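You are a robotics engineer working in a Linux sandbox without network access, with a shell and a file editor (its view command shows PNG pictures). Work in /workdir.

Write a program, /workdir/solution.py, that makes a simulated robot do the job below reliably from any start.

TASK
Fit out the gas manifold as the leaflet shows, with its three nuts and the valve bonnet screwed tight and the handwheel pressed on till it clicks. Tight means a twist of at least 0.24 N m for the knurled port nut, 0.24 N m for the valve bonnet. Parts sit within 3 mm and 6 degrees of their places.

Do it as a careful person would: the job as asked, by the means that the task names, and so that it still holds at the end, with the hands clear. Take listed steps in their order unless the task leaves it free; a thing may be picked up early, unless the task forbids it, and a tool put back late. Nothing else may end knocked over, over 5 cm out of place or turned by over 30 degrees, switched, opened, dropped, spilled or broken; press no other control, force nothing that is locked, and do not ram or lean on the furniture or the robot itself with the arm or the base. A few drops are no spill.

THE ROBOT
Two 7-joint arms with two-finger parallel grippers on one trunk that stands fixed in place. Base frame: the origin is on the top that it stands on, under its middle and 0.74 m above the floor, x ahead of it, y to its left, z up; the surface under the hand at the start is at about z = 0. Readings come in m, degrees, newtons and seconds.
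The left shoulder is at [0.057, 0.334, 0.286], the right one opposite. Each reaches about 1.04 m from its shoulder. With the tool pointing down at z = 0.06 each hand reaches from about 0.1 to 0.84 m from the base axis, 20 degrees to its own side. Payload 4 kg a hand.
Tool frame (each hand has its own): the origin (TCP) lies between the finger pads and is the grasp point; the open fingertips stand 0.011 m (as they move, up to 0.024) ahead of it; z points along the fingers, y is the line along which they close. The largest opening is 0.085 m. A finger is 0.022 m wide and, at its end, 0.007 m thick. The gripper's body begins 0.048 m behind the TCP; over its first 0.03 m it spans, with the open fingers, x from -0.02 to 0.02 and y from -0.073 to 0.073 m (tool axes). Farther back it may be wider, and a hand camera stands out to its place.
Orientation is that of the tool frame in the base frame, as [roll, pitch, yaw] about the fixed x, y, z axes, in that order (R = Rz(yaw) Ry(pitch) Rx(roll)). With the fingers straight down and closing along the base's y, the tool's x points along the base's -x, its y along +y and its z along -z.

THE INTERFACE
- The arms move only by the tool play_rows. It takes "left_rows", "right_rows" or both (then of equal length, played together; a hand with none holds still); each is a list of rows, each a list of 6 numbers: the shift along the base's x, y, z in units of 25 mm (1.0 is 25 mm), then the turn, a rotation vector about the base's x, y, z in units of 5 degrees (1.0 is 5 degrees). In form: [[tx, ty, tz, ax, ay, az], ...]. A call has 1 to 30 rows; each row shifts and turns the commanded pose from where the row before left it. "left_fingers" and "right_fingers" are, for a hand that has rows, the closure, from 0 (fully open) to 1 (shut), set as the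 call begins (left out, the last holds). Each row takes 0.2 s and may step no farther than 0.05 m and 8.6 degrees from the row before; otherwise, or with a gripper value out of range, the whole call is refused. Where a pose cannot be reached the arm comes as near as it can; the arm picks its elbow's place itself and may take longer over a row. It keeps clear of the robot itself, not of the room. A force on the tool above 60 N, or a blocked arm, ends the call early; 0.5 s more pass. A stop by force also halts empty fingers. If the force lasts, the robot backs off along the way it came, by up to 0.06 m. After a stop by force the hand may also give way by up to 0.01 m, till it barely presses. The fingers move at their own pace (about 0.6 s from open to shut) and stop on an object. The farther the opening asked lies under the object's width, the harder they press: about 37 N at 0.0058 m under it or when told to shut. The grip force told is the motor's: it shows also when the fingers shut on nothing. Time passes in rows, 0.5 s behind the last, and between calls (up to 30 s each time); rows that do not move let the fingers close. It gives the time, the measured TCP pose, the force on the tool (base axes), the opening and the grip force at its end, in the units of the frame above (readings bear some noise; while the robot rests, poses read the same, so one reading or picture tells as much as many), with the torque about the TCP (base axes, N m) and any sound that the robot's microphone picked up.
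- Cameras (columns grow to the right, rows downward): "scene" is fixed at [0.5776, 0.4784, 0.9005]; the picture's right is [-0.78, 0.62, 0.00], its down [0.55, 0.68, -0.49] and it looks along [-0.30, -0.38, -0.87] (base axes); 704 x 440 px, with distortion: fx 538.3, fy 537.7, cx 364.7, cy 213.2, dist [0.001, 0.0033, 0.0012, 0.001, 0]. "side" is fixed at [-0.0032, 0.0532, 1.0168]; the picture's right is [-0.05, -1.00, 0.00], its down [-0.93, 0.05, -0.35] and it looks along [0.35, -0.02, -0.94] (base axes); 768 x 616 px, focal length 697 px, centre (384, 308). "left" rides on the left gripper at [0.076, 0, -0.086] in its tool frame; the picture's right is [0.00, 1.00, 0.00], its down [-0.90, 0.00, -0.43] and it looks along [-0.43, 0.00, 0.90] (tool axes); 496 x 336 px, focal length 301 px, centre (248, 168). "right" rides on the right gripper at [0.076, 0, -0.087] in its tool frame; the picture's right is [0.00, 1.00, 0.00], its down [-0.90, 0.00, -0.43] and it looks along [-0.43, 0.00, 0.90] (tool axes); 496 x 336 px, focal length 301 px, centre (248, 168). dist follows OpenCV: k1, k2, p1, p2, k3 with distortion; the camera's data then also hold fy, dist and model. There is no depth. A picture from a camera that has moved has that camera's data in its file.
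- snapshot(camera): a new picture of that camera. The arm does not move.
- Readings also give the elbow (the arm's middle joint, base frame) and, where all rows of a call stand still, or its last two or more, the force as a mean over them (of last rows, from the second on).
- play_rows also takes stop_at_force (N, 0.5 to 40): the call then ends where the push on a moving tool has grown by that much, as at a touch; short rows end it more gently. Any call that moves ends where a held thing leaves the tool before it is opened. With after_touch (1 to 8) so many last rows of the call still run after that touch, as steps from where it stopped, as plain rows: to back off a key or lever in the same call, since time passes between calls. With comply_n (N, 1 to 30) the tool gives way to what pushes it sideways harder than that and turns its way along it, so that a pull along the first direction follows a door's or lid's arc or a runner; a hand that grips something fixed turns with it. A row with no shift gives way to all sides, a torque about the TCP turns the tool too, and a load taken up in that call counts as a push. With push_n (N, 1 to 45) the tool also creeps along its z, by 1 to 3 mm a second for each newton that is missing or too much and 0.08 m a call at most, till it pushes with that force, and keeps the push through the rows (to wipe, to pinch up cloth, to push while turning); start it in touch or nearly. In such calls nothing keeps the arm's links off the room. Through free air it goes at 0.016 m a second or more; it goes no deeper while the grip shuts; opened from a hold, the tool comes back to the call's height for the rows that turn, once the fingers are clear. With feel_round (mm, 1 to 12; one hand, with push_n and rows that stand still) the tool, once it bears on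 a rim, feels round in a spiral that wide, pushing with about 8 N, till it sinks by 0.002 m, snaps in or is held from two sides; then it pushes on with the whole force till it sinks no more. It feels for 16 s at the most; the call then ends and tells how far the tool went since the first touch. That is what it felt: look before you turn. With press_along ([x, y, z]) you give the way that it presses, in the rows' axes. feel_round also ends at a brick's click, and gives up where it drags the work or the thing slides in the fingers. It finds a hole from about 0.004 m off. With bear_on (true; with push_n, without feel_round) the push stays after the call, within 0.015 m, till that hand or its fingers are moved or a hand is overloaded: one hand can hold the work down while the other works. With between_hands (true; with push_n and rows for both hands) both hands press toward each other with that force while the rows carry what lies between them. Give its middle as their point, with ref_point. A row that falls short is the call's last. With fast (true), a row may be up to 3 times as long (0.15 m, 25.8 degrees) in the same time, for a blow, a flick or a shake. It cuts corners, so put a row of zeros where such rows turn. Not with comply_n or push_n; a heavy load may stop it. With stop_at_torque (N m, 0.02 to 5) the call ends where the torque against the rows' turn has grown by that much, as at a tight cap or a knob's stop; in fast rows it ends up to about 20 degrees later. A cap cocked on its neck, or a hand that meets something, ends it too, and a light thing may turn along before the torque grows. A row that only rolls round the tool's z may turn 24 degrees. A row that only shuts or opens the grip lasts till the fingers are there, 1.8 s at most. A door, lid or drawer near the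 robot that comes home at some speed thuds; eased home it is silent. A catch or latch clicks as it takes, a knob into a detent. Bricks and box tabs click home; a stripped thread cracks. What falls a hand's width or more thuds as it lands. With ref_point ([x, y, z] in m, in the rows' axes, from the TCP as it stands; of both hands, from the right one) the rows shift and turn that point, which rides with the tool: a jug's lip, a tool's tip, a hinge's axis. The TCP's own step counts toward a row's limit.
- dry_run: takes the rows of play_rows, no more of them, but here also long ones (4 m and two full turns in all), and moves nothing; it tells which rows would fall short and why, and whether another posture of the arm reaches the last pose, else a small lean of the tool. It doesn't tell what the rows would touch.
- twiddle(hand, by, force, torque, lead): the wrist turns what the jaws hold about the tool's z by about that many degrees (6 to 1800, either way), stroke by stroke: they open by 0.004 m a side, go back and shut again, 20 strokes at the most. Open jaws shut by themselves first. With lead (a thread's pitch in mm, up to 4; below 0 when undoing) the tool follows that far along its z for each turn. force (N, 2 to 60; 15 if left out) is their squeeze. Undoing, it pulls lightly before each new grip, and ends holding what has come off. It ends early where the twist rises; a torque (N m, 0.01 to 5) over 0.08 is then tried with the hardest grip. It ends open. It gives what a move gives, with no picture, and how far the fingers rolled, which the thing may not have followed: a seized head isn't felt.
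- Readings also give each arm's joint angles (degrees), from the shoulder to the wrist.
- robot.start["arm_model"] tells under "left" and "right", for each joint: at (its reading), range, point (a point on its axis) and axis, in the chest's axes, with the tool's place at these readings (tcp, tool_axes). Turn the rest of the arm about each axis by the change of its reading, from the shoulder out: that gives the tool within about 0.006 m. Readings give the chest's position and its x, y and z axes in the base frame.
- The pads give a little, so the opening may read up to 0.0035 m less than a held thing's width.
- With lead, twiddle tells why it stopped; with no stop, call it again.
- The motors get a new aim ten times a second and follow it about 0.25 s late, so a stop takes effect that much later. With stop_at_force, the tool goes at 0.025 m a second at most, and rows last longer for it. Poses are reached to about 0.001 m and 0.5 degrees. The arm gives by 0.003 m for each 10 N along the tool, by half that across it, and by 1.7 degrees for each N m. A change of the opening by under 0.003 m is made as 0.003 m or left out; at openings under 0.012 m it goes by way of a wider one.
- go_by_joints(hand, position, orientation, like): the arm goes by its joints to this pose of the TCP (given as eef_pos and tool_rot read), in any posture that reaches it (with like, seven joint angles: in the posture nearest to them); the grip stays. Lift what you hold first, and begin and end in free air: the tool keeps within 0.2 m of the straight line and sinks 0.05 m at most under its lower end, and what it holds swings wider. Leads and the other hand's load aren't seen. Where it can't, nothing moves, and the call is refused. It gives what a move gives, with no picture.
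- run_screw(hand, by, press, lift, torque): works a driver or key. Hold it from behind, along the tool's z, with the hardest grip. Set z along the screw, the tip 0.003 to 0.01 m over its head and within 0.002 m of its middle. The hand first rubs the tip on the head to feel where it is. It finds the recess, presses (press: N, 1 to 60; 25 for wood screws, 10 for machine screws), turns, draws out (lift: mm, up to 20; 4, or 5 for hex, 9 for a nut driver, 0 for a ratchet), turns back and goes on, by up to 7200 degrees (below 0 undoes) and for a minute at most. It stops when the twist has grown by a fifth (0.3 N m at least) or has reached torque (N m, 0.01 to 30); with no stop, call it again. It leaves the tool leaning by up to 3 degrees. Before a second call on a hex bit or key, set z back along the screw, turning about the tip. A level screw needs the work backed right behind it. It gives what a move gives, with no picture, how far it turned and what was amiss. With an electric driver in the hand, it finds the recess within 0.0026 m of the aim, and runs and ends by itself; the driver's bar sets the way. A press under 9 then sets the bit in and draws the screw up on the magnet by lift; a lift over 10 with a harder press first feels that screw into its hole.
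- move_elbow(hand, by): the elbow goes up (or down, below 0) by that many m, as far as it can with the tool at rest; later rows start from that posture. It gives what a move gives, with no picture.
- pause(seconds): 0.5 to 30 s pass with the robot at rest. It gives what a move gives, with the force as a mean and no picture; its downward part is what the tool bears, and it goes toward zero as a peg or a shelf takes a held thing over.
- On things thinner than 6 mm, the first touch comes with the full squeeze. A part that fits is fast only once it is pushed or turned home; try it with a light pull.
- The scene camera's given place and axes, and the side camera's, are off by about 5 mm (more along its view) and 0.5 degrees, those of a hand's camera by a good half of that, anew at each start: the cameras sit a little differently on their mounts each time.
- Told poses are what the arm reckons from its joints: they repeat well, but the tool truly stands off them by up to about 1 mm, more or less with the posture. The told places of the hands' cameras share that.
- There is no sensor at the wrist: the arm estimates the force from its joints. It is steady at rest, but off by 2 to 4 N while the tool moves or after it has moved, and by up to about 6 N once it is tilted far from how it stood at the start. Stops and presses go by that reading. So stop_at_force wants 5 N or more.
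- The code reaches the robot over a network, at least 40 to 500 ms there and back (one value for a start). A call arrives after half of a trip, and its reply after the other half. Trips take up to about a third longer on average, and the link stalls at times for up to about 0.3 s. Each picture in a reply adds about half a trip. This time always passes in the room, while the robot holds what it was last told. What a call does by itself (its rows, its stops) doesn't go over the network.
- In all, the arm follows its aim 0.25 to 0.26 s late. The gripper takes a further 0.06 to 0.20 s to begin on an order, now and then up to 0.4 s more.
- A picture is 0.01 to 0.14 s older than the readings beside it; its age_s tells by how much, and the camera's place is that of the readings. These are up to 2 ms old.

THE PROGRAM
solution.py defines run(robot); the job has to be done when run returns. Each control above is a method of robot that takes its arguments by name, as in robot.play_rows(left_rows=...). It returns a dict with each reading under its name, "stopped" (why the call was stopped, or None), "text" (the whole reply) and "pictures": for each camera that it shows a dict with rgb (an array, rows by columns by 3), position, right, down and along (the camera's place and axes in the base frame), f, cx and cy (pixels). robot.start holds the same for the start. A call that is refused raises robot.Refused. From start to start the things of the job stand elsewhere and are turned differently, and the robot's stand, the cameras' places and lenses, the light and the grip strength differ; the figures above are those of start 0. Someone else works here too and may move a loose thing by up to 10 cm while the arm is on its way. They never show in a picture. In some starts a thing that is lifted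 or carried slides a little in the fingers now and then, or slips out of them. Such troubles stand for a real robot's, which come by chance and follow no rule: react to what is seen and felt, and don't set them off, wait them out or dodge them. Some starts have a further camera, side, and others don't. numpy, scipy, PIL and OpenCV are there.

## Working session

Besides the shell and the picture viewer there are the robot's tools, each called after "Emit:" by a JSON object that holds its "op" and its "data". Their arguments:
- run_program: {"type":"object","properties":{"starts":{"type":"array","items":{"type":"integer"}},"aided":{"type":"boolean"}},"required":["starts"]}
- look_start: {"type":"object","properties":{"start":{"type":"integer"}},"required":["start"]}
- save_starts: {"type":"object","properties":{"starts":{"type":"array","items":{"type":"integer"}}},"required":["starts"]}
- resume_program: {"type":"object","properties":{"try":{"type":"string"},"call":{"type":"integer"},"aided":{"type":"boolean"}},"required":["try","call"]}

Start 0 reads:
time: 0.0
left_eef_pos: [0.4027, 0.221, 0.2875]
left_tool_rot: [179.8, 0.1, 179.9]
left_wrist_force: [0.0, 0.0, 0.0]
left_torque: [0.0, 0.0, 0.0]
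left_opening: 0.085
left_grip_force: 0.1
left_joint angles: [-35.5, 22.5, -72.9, 99.3, 22.5, 74.9, 137.9]
left_elbow: [0.1811, 0.428, 0.677]
right_eef_pos: [0.3673, -0.0823, 0.374]
right_tool_rot: [-180.0, 0.0, 180.0]
right_wrist_force: [0.0, 0.0, 0.0]
right_torque: [0.0, 0.0, 0.0]
right_opening: 0.085
right_grip_force: 0.0
right_joint angles: [25.1, 12.0, -17.5, 81.2, 3.6, 87.4, 137.6]
right_elbow: [0.14, -0.2991, 0.6981]
chest position: [0.0001, 0.0001, 0.2858]
chest axes: [[1.0, 0.0, 0.0], [0.0, 1.0, 0.0], [0.0, 0.0, 1.0]]
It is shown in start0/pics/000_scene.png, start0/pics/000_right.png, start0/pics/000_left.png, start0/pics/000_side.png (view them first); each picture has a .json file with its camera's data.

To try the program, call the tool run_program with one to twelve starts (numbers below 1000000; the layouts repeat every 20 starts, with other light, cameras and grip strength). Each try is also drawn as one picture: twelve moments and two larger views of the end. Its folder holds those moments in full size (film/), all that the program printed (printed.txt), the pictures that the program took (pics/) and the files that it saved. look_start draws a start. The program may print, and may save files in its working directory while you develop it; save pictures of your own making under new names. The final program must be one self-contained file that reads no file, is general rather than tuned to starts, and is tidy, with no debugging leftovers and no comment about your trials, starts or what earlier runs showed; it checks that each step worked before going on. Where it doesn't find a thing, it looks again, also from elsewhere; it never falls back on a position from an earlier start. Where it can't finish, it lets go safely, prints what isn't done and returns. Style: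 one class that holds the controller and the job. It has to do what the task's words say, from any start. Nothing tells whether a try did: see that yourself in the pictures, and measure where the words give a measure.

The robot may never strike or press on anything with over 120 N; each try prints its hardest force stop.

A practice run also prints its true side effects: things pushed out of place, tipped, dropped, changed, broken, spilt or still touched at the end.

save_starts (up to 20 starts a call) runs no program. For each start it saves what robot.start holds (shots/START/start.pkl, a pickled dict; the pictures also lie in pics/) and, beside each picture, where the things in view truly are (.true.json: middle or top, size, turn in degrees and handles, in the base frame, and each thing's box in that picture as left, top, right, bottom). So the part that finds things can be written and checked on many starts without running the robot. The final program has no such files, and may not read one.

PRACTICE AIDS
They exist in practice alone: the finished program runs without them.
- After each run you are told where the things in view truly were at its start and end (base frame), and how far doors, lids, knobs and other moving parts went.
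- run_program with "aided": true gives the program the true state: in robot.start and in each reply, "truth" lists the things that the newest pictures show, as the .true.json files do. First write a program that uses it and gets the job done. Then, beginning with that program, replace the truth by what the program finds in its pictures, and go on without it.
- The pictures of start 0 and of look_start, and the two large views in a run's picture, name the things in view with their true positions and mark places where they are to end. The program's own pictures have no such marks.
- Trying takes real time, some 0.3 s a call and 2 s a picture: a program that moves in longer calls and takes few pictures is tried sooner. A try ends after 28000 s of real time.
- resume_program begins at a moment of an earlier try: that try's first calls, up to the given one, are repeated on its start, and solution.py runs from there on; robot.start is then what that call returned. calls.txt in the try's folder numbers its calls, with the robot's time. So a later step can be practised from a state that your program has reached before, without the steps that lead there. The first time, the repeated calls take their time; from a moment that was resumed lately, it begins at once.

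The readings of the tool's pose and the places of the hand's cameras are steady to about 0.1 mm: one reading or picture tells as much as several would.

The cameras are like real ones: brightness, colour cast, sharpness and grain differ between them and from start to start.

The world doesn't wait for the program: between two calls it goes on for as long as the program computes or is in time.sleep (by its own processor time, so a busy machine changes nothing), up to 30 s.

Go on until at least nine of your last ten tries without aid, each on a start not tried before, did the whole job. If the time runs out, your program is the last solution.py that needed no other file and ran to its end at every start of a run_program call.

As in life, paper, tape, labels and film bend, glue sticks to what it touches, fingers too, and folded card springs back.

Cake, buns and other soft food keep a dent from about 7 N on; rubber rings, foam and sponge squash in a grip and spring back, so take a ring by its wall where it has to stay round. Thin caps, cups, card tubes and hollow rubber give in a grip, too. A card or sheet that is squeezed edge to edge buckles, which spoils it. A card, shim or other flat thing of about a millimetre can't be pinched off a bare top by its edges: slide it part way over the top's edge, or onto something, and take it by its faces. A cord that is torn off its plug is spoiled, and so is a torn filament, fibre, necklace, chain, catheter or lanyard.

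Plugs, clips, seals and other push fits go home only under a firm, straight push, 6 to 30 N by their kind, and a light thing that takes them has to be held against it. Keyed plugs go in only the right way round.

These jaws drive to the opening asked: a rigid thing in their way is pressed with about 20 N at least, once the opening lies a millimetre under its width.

```bash
cd /workdir; ls -laR . | head -60; cat start0/pics/*.json | head -150; nproc; free -g; python3 -c "import cv2, scipy, numpy; print(cv2.__version__, scipy.__version__, numpy.__version__)"; pip list 2>/dev/null
```

```text
.:
total 16
drwxr-xr-x  4 agent agent 4096 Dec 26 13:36 .
drwxr-xr-x 22 root  root  4096 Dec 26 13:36 ..
drwxr-xr-x  2 agent agent 4096 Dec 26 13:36 pics
drwxr-xr-x  3 agent agent 4096 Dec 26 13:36 start0

./pics:
total 8
drwxr-xr-x 2 agent agent 4096 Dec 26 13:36 .
drwxr-xr-x 4 agent agent 4096 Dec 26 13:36 ..

./start0:
total 12
drwxr-xr-x 3 agent agent 4096 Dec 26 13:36 .
drwxr-xr-x 4 agent agent 4096 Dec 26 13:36 ..
drwxr-xr-x 2 agent agent 4096 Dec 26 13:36 pics

./start0/pics:
total 1628
drwxr-xr-x 2 agent agent   4096 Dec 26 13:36 .
drwxr-xr-x 3 agent agent   4096 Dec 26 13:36 ..
-rw-r--r-- 1 agent agent    193 Jan  1  1970 000_left.json
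-rw-r--r-- 1 agent agent 266729 Jan  1  1970 000_left.png
-rw-r--r-- 1 agent agent    197 Jan  1  1970 000_right.json
-rw-r--r-- 1 agent agent 241790 Jan  1  1970 000_right.png
-rw-r--r-- 1 agent agent    273 Jan  1  1970 000_scene.json
-rw-r--r-- 1 agent agent 480243 Jan  1  1970 000_scene.png
-rw-r--r-- 1 agent agent    199 Jan  1  1970 000_side.json
-rw-r--r-- 1 agent agent 639912 Jan  1  1970 000_side.png
{"position": [0.3268, 0.2205, 0.3727], "right": [0.0028, 1.0, 0.0047], "down": [0.9017, -0.0045, 0.4325], "along": [0.4325, 0.003, -0.9016], "f": 301.2, "cx": 248.0, "cy": 168.0, "age_s": 0.04}{"position": [0.291, -0.0821, 0.4603], "right": [0.0012, 1.0, -0.0004], "down": [0.9027, -0.0009, 0.4303], "along": [0.4303, -0.0009, -0.9027], "f": 301.2, "cx": 248.0, "cy": 168.0, "age_s": 0.047}{"position": [0.5776, 0.4784, 0.9005], "right": [-0.7813, 0.6241, 0.0], "down": [0.5452, 0.6826, -0.4867], "along": [-0.3037, -0.3803, -0.8736], "f": 538.3, "cx": 364.7, "cy": 213.2, "fy": 537.7, "dist": [0.001, 0.0033, 0.0012, 0.001, 0], "model": "radial", "age_s": 0.031}{"position": [-0.0032, 0.0532, 1.0168], "right": [-0.0541, -0.9985, 0.0], "down": [-0.9343, 0.0506, -0.353], "along": [0.3525, -0.0191, -0.9356], "f": 696.9, "cx": 384.0, "cy": 308.0, "age_s": 0.026}2
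               total        used        free      shared  buff/cache   available
Mem:               3           0           3           0           0           3
Swap:              0           0           0
4.12.0 1.16.1 2.3.5
```

View /workdir/start0/pics/000_scene.png

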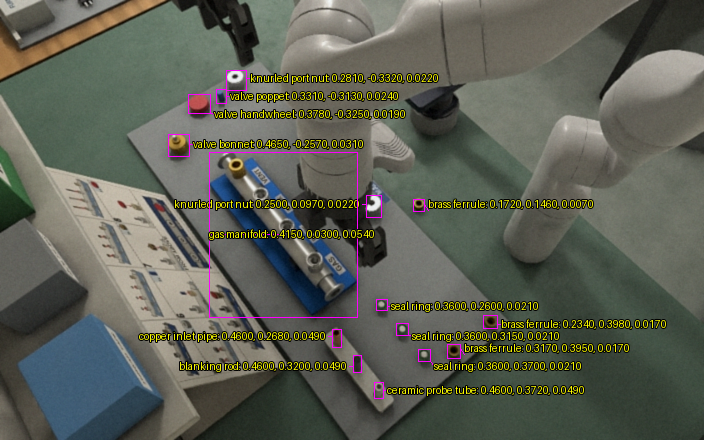

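View /workdir/start0/pics/000_side.png

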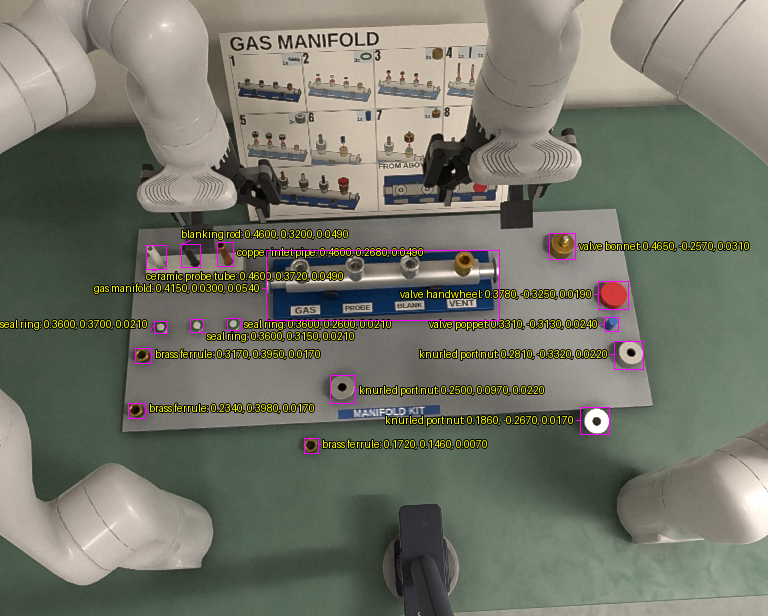

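View /workdir/start0/pics/000_left.png

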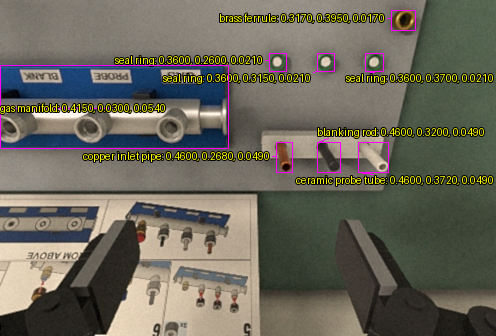

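View /workdir/start0/pics/000_right.png

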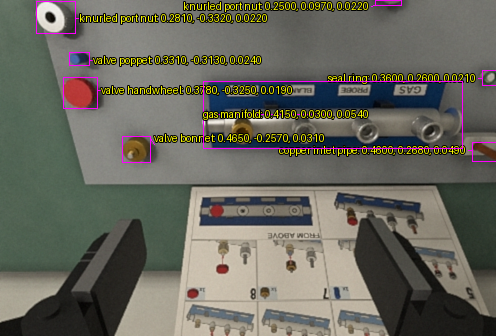

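Emit:
{"op": "save_starts", "data": {"starts": [0,1,2,3,4,5,6,7,8,9,10,11,12,13,14,15,16,17,18,19]}}

```text
shots/0: start.pkl, pics/000_scene.true.json, pics/000_right.true.json, pics/000_left.true.json, pics/000_side.true.json
shots/1: start.pkl, pics/000_scene.true.json, pics/000_right.true.json, pics/000_left.true.json, pics/000_side.true.json
shots/2: start.pkl, pics/000_scene.true.json, pics/000_right.true.json, pics/000_left.true.json, pics/000_side.true.json
shots/3: start.pkl, pics/000_scene.true.json, pics/000_right.true.json, pics/000_left.true.json, pics/000_side.true.json
shots/4: start.pkl, pics/000_scene.true.json, pics/000_right.true.json, pics/000_left.true.json, pics/000_side.true.json
shots/5: start.pkl, pics/000_scene.true.json, pics/000_right.true.json, pics/000_left.true.json, pics/000_side.true.json
shots/6: start.pkl, pics/000_scene.true.json, pics/000_right.true.json, pics/000_left.true.json, pics/000_side.true.json
shots/7: start.pkl, pics/000_scene.true.json, pics/000_right.true.json, pics/000_left.true.json, pics/000_side.true.json
shots/8: start.pkl, pics/000_scene.true.json, pics/000_right.true.json, pics/000_left.true.json, pics/000_side.true.json
shots/9: start.pkl, pics/000_scene.true.json, pics/000_right.true.json, pics/000_left.true.json, pics/000_side.true.json
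shots/10: start.pkl, pics/000_scene.true.json, pics/000_right.true.json, pics/000_left.true.json, pics/000_side.true.json
shots/11: start.pkl, pics/000_scene.true.json, pics/000_right.true.json, pics/000_left.true.json, pics/000_side.true.json
shots/12: start.pkl, pics/000_scene.true.json, pics/000_right.true.json, pics/000_left.true.json, pics/000_side.true.json
shots/13: start.pkl, pics/000_scene.true.json, pics/000_right.true.json, pics/000_left.true.json, pics/000_side.true.json
shots/14: start.pkl, pics/000_scene.true.json, pics/000_right.true.json, pics/000_left.true.json, pics/000_side.true.json
shots/15: start.pkl, pics/000_scene.true.json, pics/000_right.true.json, pics/000_left.true.json, pics/000_side.true.json
shots/16: start.pkl, pics/000_scene.true.json, pics/000_right.true.json, pics/000_left.true.json, pics/000_side.true.json
shots/17: start.pkl, pics/000_scene.true.json, pics/000_right.true.json, pics/000_left.true.json, pics/000_side.true.json
shots/18: start.pkl, pics/000_scene.true.json, pics/000_right.true.json, pics/000_left.true.json, pics/000_side.true.json
shots/19: start.pkl, pics/000_scene.true.json, pics/000_right.true.json, pics/000_left.true.json, pics/000_side.true.json
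```

```bash
cd /workdir; ls shots/0 shots/0/pics; cat shots/0/pics/000_side.true.json; echo; python3 -c "
import pickle
d=pickle.load(open('shots/0/start.pkl','rb'))
for k,v in d.items():
    if k=='pictures':
        for c,p in v.items(): print(c,{a:(b if a!='rgb' else b.shape) for a,b in p.items()})
    else: print(k,repr(v))
"
```

```text
shots/0:
pics
start.pkl

shots/0/pics:
000_left.json
000_left.png
000_left.true.json
000_right.json
000_right.png
000_right.true.json
000_scene.json
000_scene.png
000_scene.true.json
000_side.json
000_side.png
000_side.true.json
{"time_s": 0.0, "things": [{"name": "seal ring", "centre": [0.36, 0.37, 0.021], "size": [0.02, 0.02, 0.004], "yaw": -90.0, "tilt": 0, "foot_top_z": [0.019, 0.023], "box": [154, 321, 167, 333]}, {"name": "brass ferrule", "centre": [0.234, 0.398, 0.017], "size": [0.02, 0.02, 0.014], "yaw": 16.0, "tilt": 0, "foot_top_z": [0.01, 0.024], "box": [128, 403, 145, 418]}, {"name": "copper inlet pipe", "centre": [0.46, 0.268, 0.049], "size": [0.012, 0.012, 0.078], "yaw": -90.0, "tilt": 0, "foot_top_z": [0.01, 0.088], "box": [217, 242, 233, 266]}, {"name": "seal ring", "centre": [0.36, 0.315, 0.021], "size": [0.02, 0.02, 0.004], "yaw": -90.0, "tilt": 0, "foot_top_z": [0.019, 0.023], "box": [190, 319, 203, 332]}, {"name": "brass ferrule", "centre": [0.317, 0.395, 0.017], "size": [0.02, 0.02, 0.014], "yaw": -88.0, "tilt": 0, "foot_top_z": [0.01, 0.024], "box": [135, 348, 151, 363]}, {"name": "ceramic probe tube", "centre": [0.46, 0.372, 0.049], "size": [0.012, 0.012, 0.078], "yaw": -90.0, "tilt": 0, "foot_top_z": [0.01, 0.088], "box": [146, 245, 166, 269]}, {"name": "seal ring", "centre": [0.36, 0.26, 0.021], "size": [0.02, 0.02, 0.004], "yaw": -90.0, "tilt": 0, "foot_top_z": [0.019, 0.023], "box": [227, 318, 240, 330]},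 {"name": "brass ferrule", "centre": [0.172, 0.146, 0.007], "size": [0.02, 0.02, 0.014], "yaw": 53.0, "tilt": 0, "foot_top_z": [0.0, 0.014], "box": [304, 438, 318, 453]}, {"name": "blanking rod", "centre": [0.46, 0.32, 0.049], "size": [0.012, 0.012, 0.078], "yaw": -90.0, "tilt": 0, "foot_top_z": [0.01, 0.088], "box": [181, 244, 200, 267]}, {"name": "valve poppet", "centre": [0.331, -0.313, 0.024], "size": [0.014, 0.014, 0.027], "yaw": -156.0, "tilt": 0, "foot_top_z": [0.01, 0.037], "box": [604, 317, 618, 331]}, {"name": "knurled port nut", "centre": [0.186, -0.267, 0.017], "size": [0.036, 0.036, 0.024], "yaw": -131.0, "tilt": 18, "foot_top_z": [-0.002, 0.036], "box": [580, 407, 609, 434]}, {"name": "knurled port nut", "centre": [0.25, 0.097, 0.022], "size": [0.036, 0.036, 0.024], "yaw": 75.0, "tilt": 0, "foot_top_z": [0.01, 0.034], "box": [330, 375, 355, 403]}, {"name": "knurled port nut", "centre": [0.281, -0.332, 0.022], "size": [0.036, 0.036, 0.024], "yaw": -139.0, "tilt": 0, "foot_top_z": [0.01, 0.034], "box": [614, 341, 643, 369]}, {"name": "valve bonnet", "centre": [0.465, -0.257, 0.031], "size": [0.036, 0.036, 0.042], "yaw": -144.0, "tilt": 0, "foot_top_z": [0.01, 0.052], "box": [549, 233, 575, 259]}, {"name": "valve handwheel", "centre": [0.378, -0.325, 0.019], "size": [0.042, 0.042, 0.018], "yaw": 12.0, "tilt": 0, "foot_top_z": [0.01, 0.028], "box": [598, 281, 628, 309]}, {"name": "gas manifold", "centre": [0.415, 0.03, 0.054], "size": [0.346, 0.1, 0.088], "yaw": -90.0, "tilt": 0, "foot_top_z": [0.01, 0.098], "box": [266, 250, 499, 320]}]}
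stopped None
text 'time: 0.0\nleft_eef_pos: [0.4027, 0.221, 0.2875]\nleft_tool_rot: [179.8, 0.1, 179.9]\nleft_wrist_force: [0.0, 0.0, 0.0]\nleft_torque: [0.0, 0.0, 0.0]\nleft_opening: 0.085\nleft_grip_force: 0.1\nleft_joint angles: [-35.5, 22.5, -72.9, 99.3, 22.5, 74.9, 137.9]\nleft_elbow: [0.1811, 0.428, 0.677]\nright_eef_pos: [0.3673, -0.0823, 0.374]\nright_tool_rot: [-180.0, 0.0, 180.0]\nright_wrist_force: [0.0, 0.0, 0.0]\nright_torque: [0.0, 0.0, 0.0]\nright_opening: 0.085\nright_grip_force: 0.0\nright_joint angles: [25.1, 12.0, -17.5, 81.2, 3.6, 87.4, 137.6]\nright_elbow: [0.14, -0.2991, 0.6981]\nchest position: [0.0001, 0.0001, 0.2858]\nchest axes: [[1.0, 0.0, 0.0], [0.0, 1.0, 0.0], [0.0, 0.0, 1.0]]'
time 0.0
left_eef_pos [0.4027, 0.221, 0.2875]
left_tool_rot [179.8, 0.1, 179.9]
left_wrist_force [0.0, 0.0, 0.0]
left_torque [0.0, 0.0, 0.0]
left_opening 0.085
left_grip_force 0.1
left_joint angles [-35.5, 22.5, -72.9, 99.3, 22.5, 74.9, 137.9]
left_elbow [0.1811, 0.428, 0.677]
right_eef_pos [0.3673, -0.0823, 0.374]
right_tool_rot [-180.0, 0.0, 180.0]
right_wrist_force [0.0, 0.0, 0.0]
right_torque [0.0, 0.0, 0.0]
right_opening 0.085
right_grip_force 0.0
right_joint angles [25.1, 12.0, -17.5, 81.2, 3.6, 87.4, 137.6]
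right_elbow [0.14, -0.2991, 0.6981]
chest position [0.0001, 0.0001, 0.2858]
chest axes [[1.0, 0.0, 0.0], [0.0, 1.0, 0.0], [0.0, 0.0, 1.0]]
scene {'position': array([0.5776, 0.4784, 0.9005]), 'right': array([-0.7813,  0.6241,  0.    ]), 'down': array([ 0.5452,  0.6826, -0.4867]), 'along': array([-0.3037, -0.3803, -0.8736]), 'f': 538.3, 'cx': 364.7, 'cy': 213.2, 'fy': 537.7, 'dist': array([0.001 , 0.0033, 0.0012, 0.001 , 0.    ]), 'model': 'radial', 'age_s': 0.031, 'rgb': (440, 704, 3)}
right {'position': array([ 0.291 , -0.0821,  0.4603]), 'right': array([ 1.2e-03,  1.0e+00, -4.0e-04]), 'down': array([ 9.027e-01, -9.000e-04,  4.303e-01]), 'along': array([ 4.303e-01, -9.000e-04, -9.027e-01]), 'f': 301.2, 'cx': 248.0, 'cy': 168.0, 'age_s': 0.047, 'rgb': (336, 496, 3)}
left {'position': array([0.3268, 0.2205, 0.3727]), 'right': array([0.0028, 1.    , 0.0047]), 'down': array([ 0.9017, -0.0045,  0.4325]), 'along': array([ 0.4325,  0.003 , -0.9016]), 'f': 301.2, 'cx': 248.0, 'cy': 168.0, 'age_s': 0.04, 'rgb': (336, 496, 3)}
side {'position': array([-0.0032,  0.0532,  1.0168]), 'right': array([-0.0541, -0.9985,  0.    ]), 'down': array([-0.9343,  0.0506, -0.353 ]), 'along': array([ 0.3525, -0.0191, -0.9356]), 'f': 696.9, 'cx': 384.0, 'cy': 308.0, 'age_s': 0.026, 'rgb': (616, 768, 3)}
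arm_model {'left': {'at': [-35.52, 22.48, -72.86, 99.35, 22.52, 74.92, 137.88], 'range': [[-175.0, 175.0], [-126.0, 126.0], [-175.0, 175.0], [2.0, 145.0], [-175.0, 175.0], [-117.0, 117.0], [-175.0, 175.0]], 'point': [[0.06, 0.33, -0.1283], [0.0569, 0.3344, 0.0], [0.1187, 0.3863, 0.1944], [0.1806, 0.4283, 0.3911], [0.3264, 0.2885, 0.339], [0.4021, 0.2198, 0.3113], [0.4023, 0.2204, 0.1439]], 'axis': [[0.0, 0.0, -1.0], [-0.581, 0.8139, 0.0], [0.3112, 0.2222, 0.924], [0.5474, 0.7528, -0.3654], [0.7159, -0.6474, -0.2613], [0.6716, 0.7409, 0.0046], [0.0022, 0.0043, -1.0]], 'slides': [False, False, False, False, False, False, False], 'tcp': [0.4027, 0.221, 0.0018], 'tool_axes': [[-1.0, 0.0013, -0.0022], [0.0013, 1.0, 0.0043], [0.0022, 0.0043, -1.0]]}, 'right': {'at': [25.12, 12.02, -17.53, 81.21, 3.63, 87.35, 137.57], 'range': [[-175.0, 175.0], [-126.0, 126.0], [-175.0, 175.0], [2.0, 145.0], [-175.0, 175.0], [-117.0, 117.0], [-175.0, 175.0]], 'point': [[0.06, -0.33, -0.1283], [0.0623, -0.3349, 0.0], [0.1047, -0.322, 0.2058], [0.1401, -0.2987, 0.412], [0.2894, -0.1535, 0.4026], [0.3673, -0.0819, 0.3977], [0.3672, -0.0819, 0.2302]], 'axis': [[0.0, 0.0, 1.0], [-0.4245, 0.9055, 0.0], [-0.1886, -0.0884, -0.9781], [-0.6715, 0.7384, 0.0627], [-0.737, -0.6743, 0.0468], [-0.675, 0.7378, -0.0004], [0.0001, 0.0007, 1.0]], 'slides': [False, False, False, False, False, False, False], 'tcp': [0.3672, -0.082, 0.0882], 'tool_axes': [[-1.0, -0.0004, 0.0001], [-0.0004, 1.0, -0.0007], [-0.0001, -0.0007, -1.0]]}}
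```

View /workdir/shots/0/pics/000_side.png

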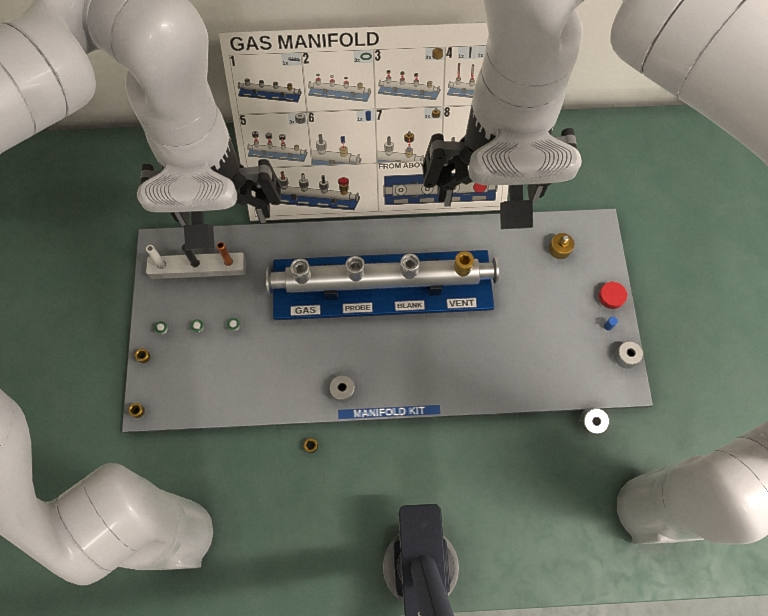

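```bash
cd /workdir; mkdir -p tmp; cat > tools.py <<'EOF'
import pickle, json, glob, numpy as np, cv2
def load(s): return pickle.load(open(f'/workdir/shots/{s}/start.pkl','rb'))
def truth(s):
    out=[]
    for f in glob.glob(f'/workdir/shots/{s}/pics/*.true.json'):
        for t in json.load(open(f))['things']:
            if not any(t['name']==o['name'] and t['centre']==o['centre'] for o in out): out.append(t)
    return sorted(out,key=lambda t:t['name'])
def mosaic(ims,cols,path,size=None):
    if size is None: size=(ims[0].shape[1],ims[0].shape[0])
    ims=[cv2.resize(i,size,interpolation=cv2.INTER_AREA if i.shape[1]>size[0] else cv2.INTER_CUBIC) for i in ims]
    while len(ims)%cols: ims.append(np.zeros_like(ims[0]))
    m=np.vstack([np.hstack(ims[i:i+cols]) for i in range(0,len(ims),cols)])
    cv2.imwrite(path,m[...,::-1])
EOF
python3 -c "
from tools import *
for s in range(20):
    d=load(s); print('START',s,list(d['pictures']),d['left_eef_pos'],d['right_eef_pos'],d['chest position'], {k:(round(p['f']),p['rgb'].shape[:2]) for k,p in d['pictures'].items()})
    for t in truth(s):
        print('   ',t['name'][-12:],t['centre'],t['yaw'] if 'manif' in t['name'] else '',('tilt',t['tilt']) if t['tilt'] else '',end=';')
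    print()
ims=[load(s)['pictures'].get('side',load(s)['pictures']['scene'])['rgb'] for s in range(20)]
mosaic(ims[:9],3,'tmp/a.png',(640,510)); mosaic(ims[9:18],3,'tmp/b.png',(640,510))
"
```

```text
START 0 ['scene', 'right', 'left', 'side'] [0.4027, 0.221, 0.2875] [0.3673, -0.0823, 0.374] [0.0001, 0.0001, 0.2858] {'scene': (538, (440, 704)), 'right': (301, (336, 496)), 'left': (301, (336, 496)), 'side': (697, (616, 768))}
    blanking rod [0.46, 0.32, 0.049]  ;    rass ferrule [0.234, 0.398, 0.017]  ;    rass ferrule [0.317, 0.395, 0.017]  ;    rass ferrule [0.172, 0.146, 0.007]  ;    c probe tube [0.46, 0.372, 0.049]  ;    r inlet pipe [0.46, 0.268, 0.049]  ;    gas manifold [0.415, 0.03, 0.054] -90.0 ;    led port nut [0.186, -0.267, 0.017]  ('tilt', 18);    led port nut [0.25, 0.097, 0.022]  ;    led port nut [0.281, -0.332, 0.022]  ;    seal ring [0.36, 0.37, 0.021]  ;    seal ring [0.36, 0.315, 0.021]  ;    seal ring [0.36, 0.26, 0.021]  ;    valve bonnet [0.465, -0.257, 0.031]  ;    ve handwheel [0.378, -0.325, 0.019]  ;    valve poppet [0.331, -0.313, 0.024]  ;
START 1 ['scene', 'right', 'left', 'side'] [0.4414, 0.3166, 0.2719] [0.4436, -0.1205, 0.3189] [0.0001, -0.0001, 0.2856] {'scene': (608, (440, 704)), 'right': (301, (336, 496)), 'left': (301, (336, 496)), 'side': (846, (616, 768))}
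    blanking rod [0.46, 0.32, 0.049]  ;    rass ferrule [0.192, 0.349, 0.007]  ;    rass ferrule [0.189, 0.123, 0.01]  ('tilt', 90);    rass ferrule [0.291, -0.037, 0.017]  ;    c probe tube [0.46, 0.372, 0.049]  ;    r inlet pipe [0.46, 0.268, 0.049]  ;    led port nut [0.19, 0.019, 0.017]  ('tilt', 21);    led port nut [0.182, -0.197, 0.012]  ;    led port nut [0.266, -0.323, 0.022]  ;    seal ring [0.36, 0.37, 0.021]  ;    seal ring [0.36, 0.315, 0.021]  ;    seal ring [0.36, 0.26, 0.021]  ;    valve bonnet [0.361, -0.346, 0.031]  ;    ve handwheel [0.445, -0.229, 0.019]  ;    valve poppet [0.5, -0.264, 0.024]  ;    wool carton [0.684, -0.07, 0.495]  ;
START 2 ['scene', 'right', 'left', 'side'] [0.4115, 0.2057, 0.3266] [0.48, -0.2546, 0.336] [-0.0, 0.0001, 0.2856] {'scene': (608, (440, 704)), 'right': (301, (336, 496)), 'left': (301, (336, 496)), 'side': (708, (616, 768))}
    blanking rod [0.46, 0.22, 0.049]  ;    rass ferrule [0.194, 0.056, 0.011]  ('tilt', 33);    rass ferrule [0.287, 0.05, 0.017]  ;    rass ferrule [0.283, -0.018, 0.017]  ;    c probe tube [0.46, 0.272, 0.049]  ;    r inlet pipe [0.46, 0.168, 0.049]  ;    fuse carton [0.695, -0.29, 0.483]  ;    led port nut [0.318, -0.297, 0.022]  ;    led port nut [0.191, -0.058, 0.018]  ('tilt', 21);    led port nut [0.218, -0.226, 0.022]  ;    seal ring [0.36, 0.27, 0.021]  ;    seal ring [0.36, 0.215, 0.021]  ;    seal ring [0.36, 0.16, 0.021]  ;    valve bonnet [0.443, -0.476, 0.026]  ('tilt', 22);    ve handwheel [0.526, -0.403, 0.019]  ;    valve poppet [0.446, -0.357, 0.024]  ;
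START 3 ['scene', 'right', 'left', 'side'] [0.4491, 0.3061, 0.2897] [0.4519, -0.0832, 0.3194] [-0.0001, 0.0001, 0.2859] {'scene': (575, (440, 704)), 'right': (301, (336, 496)), 'left': (301, (336, 496)), 'side': (846, (616, 768))}
    blanking rod [0.41, 0.27, 0.049]  ;    rass ferrule [0.127, 0.155, 0.007]  ;    rass ferrule [0.245, 0.324, 0.017]  ;    rass ferrule [0.229, 0.156, 0.017]  ;    c probe tube [0.41, 0.322, 0.049]  ;    r inlet pipe [0.41, 0.218, 0.049]  ;    led port nut [0.233, 0.107, 0.022]  ;    led port nut [0.168, -0.113, 0.022]  ;    led port nut [0.162, -0.241, 0.022]  ;    seal ring [0.31, 0.32, 0.021]  ;    seal ring [0.31, 0.265, 0.021]  ;    seal ring [0.31, 0.21, 0.021]  ;    valve bonnet [0.465, -0.367, 0.031]  ;    ve handwheel [0.35, -0.425, 0.011]  ('tilt', 16);    valve poppet [0.479, -0.276, 0.024]  ;    wool carton [0.634, -0.12, 0.495]  ;
START 4 ['scene', 'right', 'left', 'side'] [0.4034, 0.2208, 0.2944] [0.446, -0.1122, 0.3106] [0.0002, 0.0001, 0.2857] {'scene': (608, (440, 704)), 'right': (301, (336, 496)), 'left': (301, (336, 496)), 'side': (726, (616, 768))}
    blanking rod [0.41, 0.27, 0.049]  ;    rass ferrule [0.191, 0.212, 0.017]  ;    rass ferrule [0.153, 0.384, 0.007]  ;    rass ferrule [0.129, 0.281, 0.007]  ;    c probe tube [0.41, 0.322, 0.049]  ;    r inlet pipe [0.41, 0.218, 0.049]  ;    led port nut [0.184, -0.138, 0.022]  ;    led port nut [0.126, 0.074, 0.012]  ;    led port nut [0.173, -0.244, 0.022]  ;    seal ring [0.31, 0.32, 0.021]  ;    seal ring [0.31, 0.265, 0.021]  ;    seal ring [0.31, 0.21, 0.021]  ;    valve bonnet [0.455, -0.367, 0.031]  ;    ve handwheel [0.325, -0.35, 0.019]  ;    valve poppet [0.352, -0.274, 0.024]  ;    wool carton [0.634, -0.12, 0.495]  ;
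START 5 ['scene', 'right', 'left', 'side'] [0.4182, 0.3475, 0.3443] [0.3727, -0.0506, 0.3452] [-0.0002, -0.0, 0.2859] {'scene': (608, (440, 704)), 'right': (301, (336, 496)), 'left': (301, (336, 496)), 'side': (846, (616, 768))}
    blanking rod [0.46, 0.32, 0.049]  ;    rass ferrule [0.261, 0.065, 0.017]  ;    rass ferrule [0.259, 0.128, 0.017]  ;    rass ferrule [0.175, 0.397, 0.007]  ;    c probe tube [0.46, 0.372, 0.049]  ;    r inlet pipe [0.46, 0.268, 0.049]  ;    led port nut [0.184, -0.064, 0.012]  ;    led port nut [0.262, -0.311, 0.022]  ;    led port nut [0.171, -0.2, 0.012]  ;    seal ring [0.36, 0.37, 0.021]  ;    seal ring [0.36, 0.315, 0.021]  ;    seal ring [0.36, 0.26, 0.021]  ;    tape carton [0.684, 0.29, 0.49]  ;    valve bonnet [0.464, -0.276, 0.031]  ;    ve handwheel [0.339, -0.23, 0.019]  ;    valve poppet [0.362, -0.312, 0.024]  ;
START 6 ['scene', 'right', 'left', 'side'] [0.444, 0.3139, 0.3545] [0.372, -0.0548, 0.3632] [0.0001, -0.0, 0.2855] {'scene': (313, (440, 704)), 'right': (301, (336, 496)), 'left': (301, (336, 496)), 'side': (846, (616, 768))}
    blanking rod [0.46, 0.32, 0.049]  ;    rass ferrule [0.186, 0.163, 0.01]  ('tilt', 90);    rass ferrule [0.278, 0.242, 0.017]  ;    rass ferrule [0.242, 0.432, 0.007]  ;    c probe tube [0.46, 0.372, 0.049]  ;    r inlet pipe [0.46, 0.268, 0.049]  ;    led port nut [0.308, -0.25, 0.022]  ;    led port nut [0.186, -0.197, 0.012]  ;    led port nut [0.286, 0.028, 0.022]  ;    seal ring [0.36, 0.37, 0.021]  ;    seal ring [0.36, 0.315, 0.021]  ;    seal ring [0.36, 0.26, 0.021]  ;    tape carton [0.684, 0.29, 0.49]  ;    valve bonnet [0.437, -0.223, 0.031]  ;    ve handwheel [0.335, -0.333, 0.019]  ;    valve poppet [0.529, -0.35, 0.024]  ;
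START 7 ['scene', 'right', 'left', 'side'] [0.4278, 0.1673, 0.3164] [0.4811, -0.2531, 0.2805] [-0.0002, -0.0001, 0.2859] {'scene': (608, (440, 704)), 'right': (301, (336, 496)), 'left': (301, (336, 496)), 'side': (752, (616, 768))}
    blanking rod [0.46, 0.17, 0.049]  ;    rass ferrule [0.293, 0.249, 0.017]  ;    rass ferrule [0.309, 0.197, 0.017]  ;    rass ferrule [0.244, -0.032, 0.017]  ;    c probe tube [0.46, 0.222, 0.049]  ;    r inlet pipe [0.46, 0.118, 0.049]  ;    led port nut [0.225, -0.212, 0.022]  ;    led port nut [0.217, -0.436, 0.022]  ;    led port nut [0.265, -0.082, 0.022]  ;    fold leaflet [0.64, -0.12, 0.133] -90.0 ;    seal ring [0.36, 0.22, 0.021]  ;    seal ring [0.36, 0.165, 0.021]  ;    seal ring [0.36, 0.11, 0.021]  ;    valve bonnet [0.594, -0.404, 0.015]  ('tilt', 127);    ve handwheel [0.5, -0.483, 0.019]  ;    valve poppet [0.334, -0.418, 0.024]  ;
START 8 ['scene', 'right', 'left', 'side'] [0.3801, 0.2586, 0.3743] [0.4531, -0.0771, 0.3184] [0.0001, 0.0, 0.2857] {'scene': (608, (440, 704)), 'right': (301, (336, 496)), 'left': (301, (336, 496)), 'side': (750, (616, 768))}
    blanking rod [0.41, 0.32, 0.049]  ;    rass ferrule [0.158, 0.209, 0.017]  ;    rass ferrule [0.128, 0.057, 0.007]  ;    rass ferrule [0.165, 0.383, 0.017]  ;    c probe tube [0.41, 0.372, 0.049]  ;    r inlet pipe [0.41, 0.268, 0.049]  ;    led port nut [0.23, 0.076, 0.022]  ;    led port nut [0.157, -0.198, 0.022]  ;    led port nut [0.216, -0.322, 0.022]  ;    seal ring [0.31, 0.37, 0.021]  ;    seal ring [0.31, 0.315, 0.021]  ;    seal ring [0.31, 0.26, 0.021]  ;    tape carton [0.634, 0.29, 0.49]  ;    valve bonnet [0.363, -0.328, 0.031]  ;    ve handwheel [0.383, -0.228, 0.019]  ;    valve poppet [0.333, -0.229, 0.024]  ;
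START 9 ['scene', 'right', 'left', 'side'] [0.4031, 0.2218, 0.2809] [0.4446, -0.1194, 0.3256] [-0.0, 0.0, 0.2858] {'scene': (598, (440, 704)), 'right': (301, (336, 496)), 'left': (301, (336, 496)), 'side': (826, (616, 768))}
    blanking rod [0.46, 0.27, 0.049]  ;    rass ferrule [0.292, 0.348, 0.017]  ;    rass ferrule [0.186, 0.065, 0.007]  ;    rass ferrule [0.194, 0.123, 0.007]  ;    c probe tube [0.46, 0.322, 0.049]  ;    r inlet pipe [0.46, 0.218, 0.049]  ;    gas manifold [0.415, -0.02, 0.054] -90.0 ;    led port nut [0.255, 0.034, 0.022]  ;    led port nut [0.218, -0.283, 0.022]  ;    led port nut [0.249, -0.101, 0.022]  ;    seal ring [0.36, 0.32, 0.021]  ;    seal ring [0.36, 0.265, 0.021]  ;    seal ring [0.36, 0.21, 0.021]  ;    valve bonnet [0.368, -0.277, 0.031]  ;    ve handwheel [0.339, -0.385, 0.019]  ;    valve poppet [0.526, -0.27, 0.024]  ;
START 10 ['scene', 'right', 'left', 'side'] [0.4316, 0.1595, 0.2851] [0.4784, -0.2577, 0.2982] [-0.0001, -0.0001, 0.286] {'scene': (490, (440, 704)), 'right': (301, (336, 496)), 'left': (301, (336, 496)), 'side': (644, (616, 768))}
    blanking rod [0.46, 0.22, 0.049]  ;    rass ferrule [0.225, 0.16, 0.017]  ;    rass ferrule [0.185, -0.083, 0.007]  ;    rass ferrule [0.31, 0.195, 0.017]  ;    c probe tube [0.46, 0.272, 0.049]  ;    r inlet pipe [0.46, 0.168, 0.049]  ;    fuse carton [0.695, -0.29, 0.483]  ;    led port nut [0.294, 0.002, 0.022]  ;    led port nut [0.291, -0.2, 0.022]  ;    led port nut [0.3, -0.349, 0.022]  ;    seal ring [0.36, 0.27, 0.021]  ;    seal ring [0.36, 0.215, 0.021]  ;    seal ring [0.36, 0.16, 0.021]  ;    valve bonnet [0.376, -0.316, 0.031]  ;    ve handwheel [0.419, -0.412, 0.019]  ;    valve poppet [0.481, -0.42, 0.024]  ;
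START 11 ['scene', 'right', 'left', 'side'] [0.3713, 0.272, 0.3705] [0.4411, -0.1297, 0.3043] [0.0, 0.0, 0.2859] {'scene': (547, (440, 704)), 'right': (301, (336, 496)), 'left': (301, (336, 496)), 'side': (846, (616, 768))}
    blanking rod [0.46, 0.32, 0.049]  ;    rass ferrule [0.175, 0.134, 0.007]  ;    rass ferrule [0.281, 0.19, 0.017]  ;    rass ferrule [0.256, -0.012, 0.017]  ;    c probe tube [0.46, 0.372, 0.049]  ;    r inlet pipe [0.46, 0.268, 0.049]  ;    gas manifold [0.415, 0.03, 0.054] -90.0 ;    led port nut [0.19, 0.26, 0.017]  ('tilt', 21);    led port nut [0.187, 0.011, 0.017]  ('tilt', 18);    led port nut [0.224, -0.192, 0.022]  ;    seal ring [0.36, 0.37, 0.021]  ;    seal ring [0.36, 0.315, 0.021]  ;    seal ring [0.36, 0.26, 0.021]  ;    valve bonnet [0.524, -0.22, 0.031]  ;    ve handwheel [0.413, -0.272, 0.019]  ;    valve poppet [0.534, -0.358, 0.024]  ;
START 12 ['scene', 'right', 'left', 'side'] [0.5407, 0.3991, 0.2789] [0.4561, -0.0557, 0.2713] [0.0001, -0.0, 0.2857] {'scene': (608, (440, 704)), 'right': (301, (336, 496)), 'left': (301, (336, 496)), 'side': (818, (616, 768))}
    blanking rod [0.46, 0.32, 0.049]  ;    rass ferrule [0.176, 0.167, 0.007]  ;    rass ferrule [0.266, 0.249, 0.017]  ;    rass ferrule [0.305, 0.255, 0.017]  ;    c probe tube [0.46, 0.372, 0.049]  ;    r inlet pipe [0.46, 0.268, 0.049]  ;    gas manifold [0.415, 0.03, 0.054] -90.0 ;    led port nut [0.184, -0.102, 0.012]  ;    led port nut [0.177, 0.003, 0.012]  ;    led port nut [0.187, -0.218, 0.017]  ('tilt', 18);    seal ring [0.36, 0.37, 0.021]  ;    seal ring [0.36, 0.315, 0.021]  ;    seal ring [0.36, 0.26, 0.021]  ;    valve bonnet [0.408, -0.35, 0.031]  ;    ve handwheel [0.433, -0.234, 0.019]  ;    valve poppet [0.467, -0.347, 0.024]  ;
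START 13 ['scene', 'right', 'left', 'side'] [0.4967, 0.4451, 0.2863] [0.3758, 0.0193, 0.3305] [0.0001, 0.0001, 0.2858] {'scene': (608, (440, 704)), 'right': (301, (336, 496)), 'left': (301, (336, 496)), 'side': (699, (616, 768))}
    blanking rod [0.41, 0.32, 0.049]  ;    rass ferrule [0.252, 0.368, 0.017]  ;    rass ferrule [0.129, 0.289, 0.007]  ;    rass ferrule [0.159, 0.249, 0.017]  ;    c probe tube [0.41, 0.372, 0.049]  ;    r inlet pipe [0.41, 0.268, 0.049]  ;    gas manifold [0.365, 0.03, 0.054] -90.0 ;    led port nut [0.204, -0.079, 0.022]  ;    led port nut [0.143, -0.199, 0.018]  ('tilt', 23);    led port nut [0.143, -0.005, 0.018]  ('tilt', 23);    seal ring [0.31, 0.37, 0.021]  ;    seal ring [0.31, 0.315, 0.021]  ;    seal ring [0.31, 0.26, 0.021]  ;    valve bonnet [0.482, -0.26, 0.031]  ;    ve handwheel [0.286, -0.348, 0.019]  ;    valve poppet [0.366, -0.239, 0.024]  ;
START 14 ['scene', 'right', 'left', 'side'] [0.446, 0.1131, 0.279] [0.4621, -0.2864, 0.3529] [0.0, -0.0001, 0.2857] {'scene': (519, (440, 704)), 'right': (301, (336, 496)), 'left': (301, (336, 496)), 'side': (846, (616, 768))}
    blanking rod [0.41, 0.17, 0.049]  ;    rass ferrule [0.171, 0.108, 0.017]  ;    rass ferrule [0.228, -0.02, 0.017]  ;    rass ferrule [0.179, -0.046, 0.017]  ;    c probe tube [0.41, 0.222, 0.049]  ;    r inlet pipe [0.41, 0.118, 0.049]  ;    led port nut [0.246, -0.146, 0.022]  ;    led port nut [0.168, 0.017, 0.022]  ;    led port nut [0.212, -0.277, 0.022]  ;    seal ring [0.31, 0.22, 0.021]  ;    seal ring [0.31, 0.165, 0.021]  ;    seal ring [0.31, 0.11, 0.021]  ;    tape carton [0.634, 0.14, 0.49]  ;    valve bonnet [0.389, -0.396, 0.031]  ;    ve handwheel [0.422, -0.476, 0.019]  ;    valve poppet [0.276, -0.451, 0.024]  ;
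START 15 ['scene', 'right', 'left', 'side'] [0.5113, 0.3637, 0.274] [0.4547, -0.0657, 0.2757] [-0.0002, -0.0, 0.2858] {'scene': (608, (440, 704)), 'right': (301, (336, 496)), 'left': (301, (336, 496)), 'side': (781, (616, 768))}
    blanking rod [0.46, 0.27, 0.049]  ;    rass ferrule [0.305, 0.282, 0.017]  ;    rass ferrule [0.274, 0.338, 0.017]  ;    rass ferrule [0.282, 0.065, 0.017]  ;    c probe tube [0.46, 0.322, 0.049]  ;    r inlet pipe [0.46, 0.218, 0.049]  ;    gas manifold [0.415, -0.02, 0.054] -90.0 ;    led port nut [0.172, -0.205, 0.012]  ;    led port nut [0.176, -0.117, 0.012]  ;    led port nut [0.291, -0.045, 0.022]  ;    seal ring [0.36, 0.32, 0.021]  ;    seal ring [0.36, 0.265, 0.021]  ;    seal ring [0.36, 0.21, 0.021]  ;    valve bonnet [0.52, -0.404, 0.031]  ;    ve handwheel [0.345, -0.267, 0.019]  ;    valve poppet [0.406, -0.262, 0.024]  ;
START 16 ['scene', 'right', 'left', 'side'] [0.4196, 0.189, 0.3099] [0.3618, -0.1013, 0.3589] [-0.0001, -0.0001, 0.2858] {'scene': (508, (440, 704)), 'right': (301, (336, 496)), 'left': (301, (336, 496)), 'side': (846, (616, 768))}
    blanking rod [0.41, 0.27, 0.049]  ;    bolt carton [0.643, 0.12, 0.485]  ;    rass ferrule [0.158, 0.173, 0.017]  ;    rass ferrule [0.165, 0.045, 0.017]  ;    rass ferrule [0.213, -0.048, 0.017]  ;    c probe tube [0.41, 0.322, 0.049]  ;    r inlet pipe [0.41, 0.218, 0.049]  ;    led port nut [0.18, -0.127, 0.022]  ;    led port nut [0.252, -0.344, 0.022]  ;    led port nut [0.17, -0.312, 0.022]  ;    seal ring [0.31, 0.32, 0.021]  ;    seal ring [0.31, 0.265, 0.021]  ;    seal ring [0.31, 0.21, 0.021]  ;    valve bonnet [0.47, -0.277, 0.031]  ;    ve handwheel [0.461, -0.397, 0.019]  ;    valve poppet [0.398, -0.308, 0.024]  ;
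START 17 ['scene', 'right', 'left', 'side'] [0.4791, 0.393, 0.3125] [0.455, -0.0618, 0.3721] [0.0, -0.0001, 0.2858] {'scene': (608, (440, 704)), 'right': (301, (336, 496)), 'left': (301, (336, 496)), 'side': (762, (616, 768))}
    blanking rod [0.41, 0.32, 0.049]  ;    rass ferrule [0.204, 0.198, 0.017]  ;    rass ferrule [0.156, 0.406, 0.017]  ;    rass ferrule [0.161, 0.319, 0.017]  ;    c probe tube [0.41, 0.372, 0.049]  ;    r inlet pipe [0.41, 0.268, 0.049]  ;    led port nut [0.142, -0.282, 0.018]  ('tilt', 22);    led port nut [0.193, 0.092, 0.022]  ;    led port nut [0.134, -0.088, 0.012]  ;    seal ring [0.31, 0.37, 0.021]  ;    seal ring [0.31, 0.315, 0.021]  ;    seal ring [0.31, 0.26, 0.021]  ;    valve bonnet [0.386, -0.348, 0.031]  ;    ve handwheel [0.303, -0.214, 0.019]  ;    valve poppet [0.499, -0.325, 0.007]  ('tilt', 90);    wool carton [0.634, -0.07, 0.495]  ;
START 18 ['scene', 'right', 'left', 'side'] [0.3768, 0.2641, 0.363] [0.4544, -0.0721, 0.36] [0.0001, -0.0001, 0.2857] {'scene': (608, (440, 704)), 'right': (301, (336, 496)), 'left': (301, (336, 496)), 'side': (760, (616, 768))}
    blanking rod [0.46, 0.32, 0.049]  ;    rass ferrule [0.19, 0.388, 0.007]  ;    rass ferrule [0.276, 0.058, 0.017]  ;    rass ferrule [0.297, 0.371, 0.017]  ;    c probe tube [0.46, 0.372, 0.049]  ;    r inlet pipe [0.46, 0.268, 0.049]  ;    gas manifold [0.415, 0.03, 0.054] -90.0 ;    led port nut [0.216, 0.106, 0.022]  ;    led port nut [0.292, 0.186, 0.022]  ;    led port nut [0.19, -0.003, 0.017]  ('tilt', 21);    seal ring [0.36, 0.37, 0.021]  ;    seal ring [0.36, 0.315, 0.021]  ;    seal ring [0.36, 0.26, 0.021]  ;    valve bonnet [0.38, -0.248, 0.031]  ;    ve handwheel [0.547, -0.288, 0.011]  ('tilt', 19);    valve poppet [0.477, -0.369, 0.014]  ;
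START 19 ['scene', 'right', 'left', 'side'] [0.447, 0.3091, 0.2793] [0.4519, -0.0877, 0.3145] [0.0, 0.0, 0.2859] {'scene': (487, (440, 704)), 'right': (301, (336, 496)), 'left': (301, (336, 496)), 'side': (754, (616, 768))}
    blanking rod [0.41, 0.27, 0.049]  ;    rass ferrule [0.164, 0.279, 0.017]  ;    rass ferrule [0.221, 0.057, 0.017]  ;    rass ferrule [0.248, 0.381, 0.011]  ('tilt', 35);    c probe tube [0.41, 0.322, 0.049]  ;    r inlet pipe [0.41, 0.218, 0.049]  ;    led port nut [0.209, -0.176, 0.022]  ;    led port nut [0.165, 0.028, 0.022]  ;    led port nut [0.211, -0.038, 0.022]  ;    seal ring [0.31, 0.32, 0.021]  ;    seal ring [0.31, 0.265, 0.021]  ;    seal ring [0.31, 0.21, 0.021]  ;    valve bonnet [0.439, -0.324, 0.031]  ;    ve handwheel [0.347, -0.269, 0.019]  ;    valve poppet [0.286, -0.356, 0.024]  ;    wool carton [0.634, -0.12, 0.495]  ;
```

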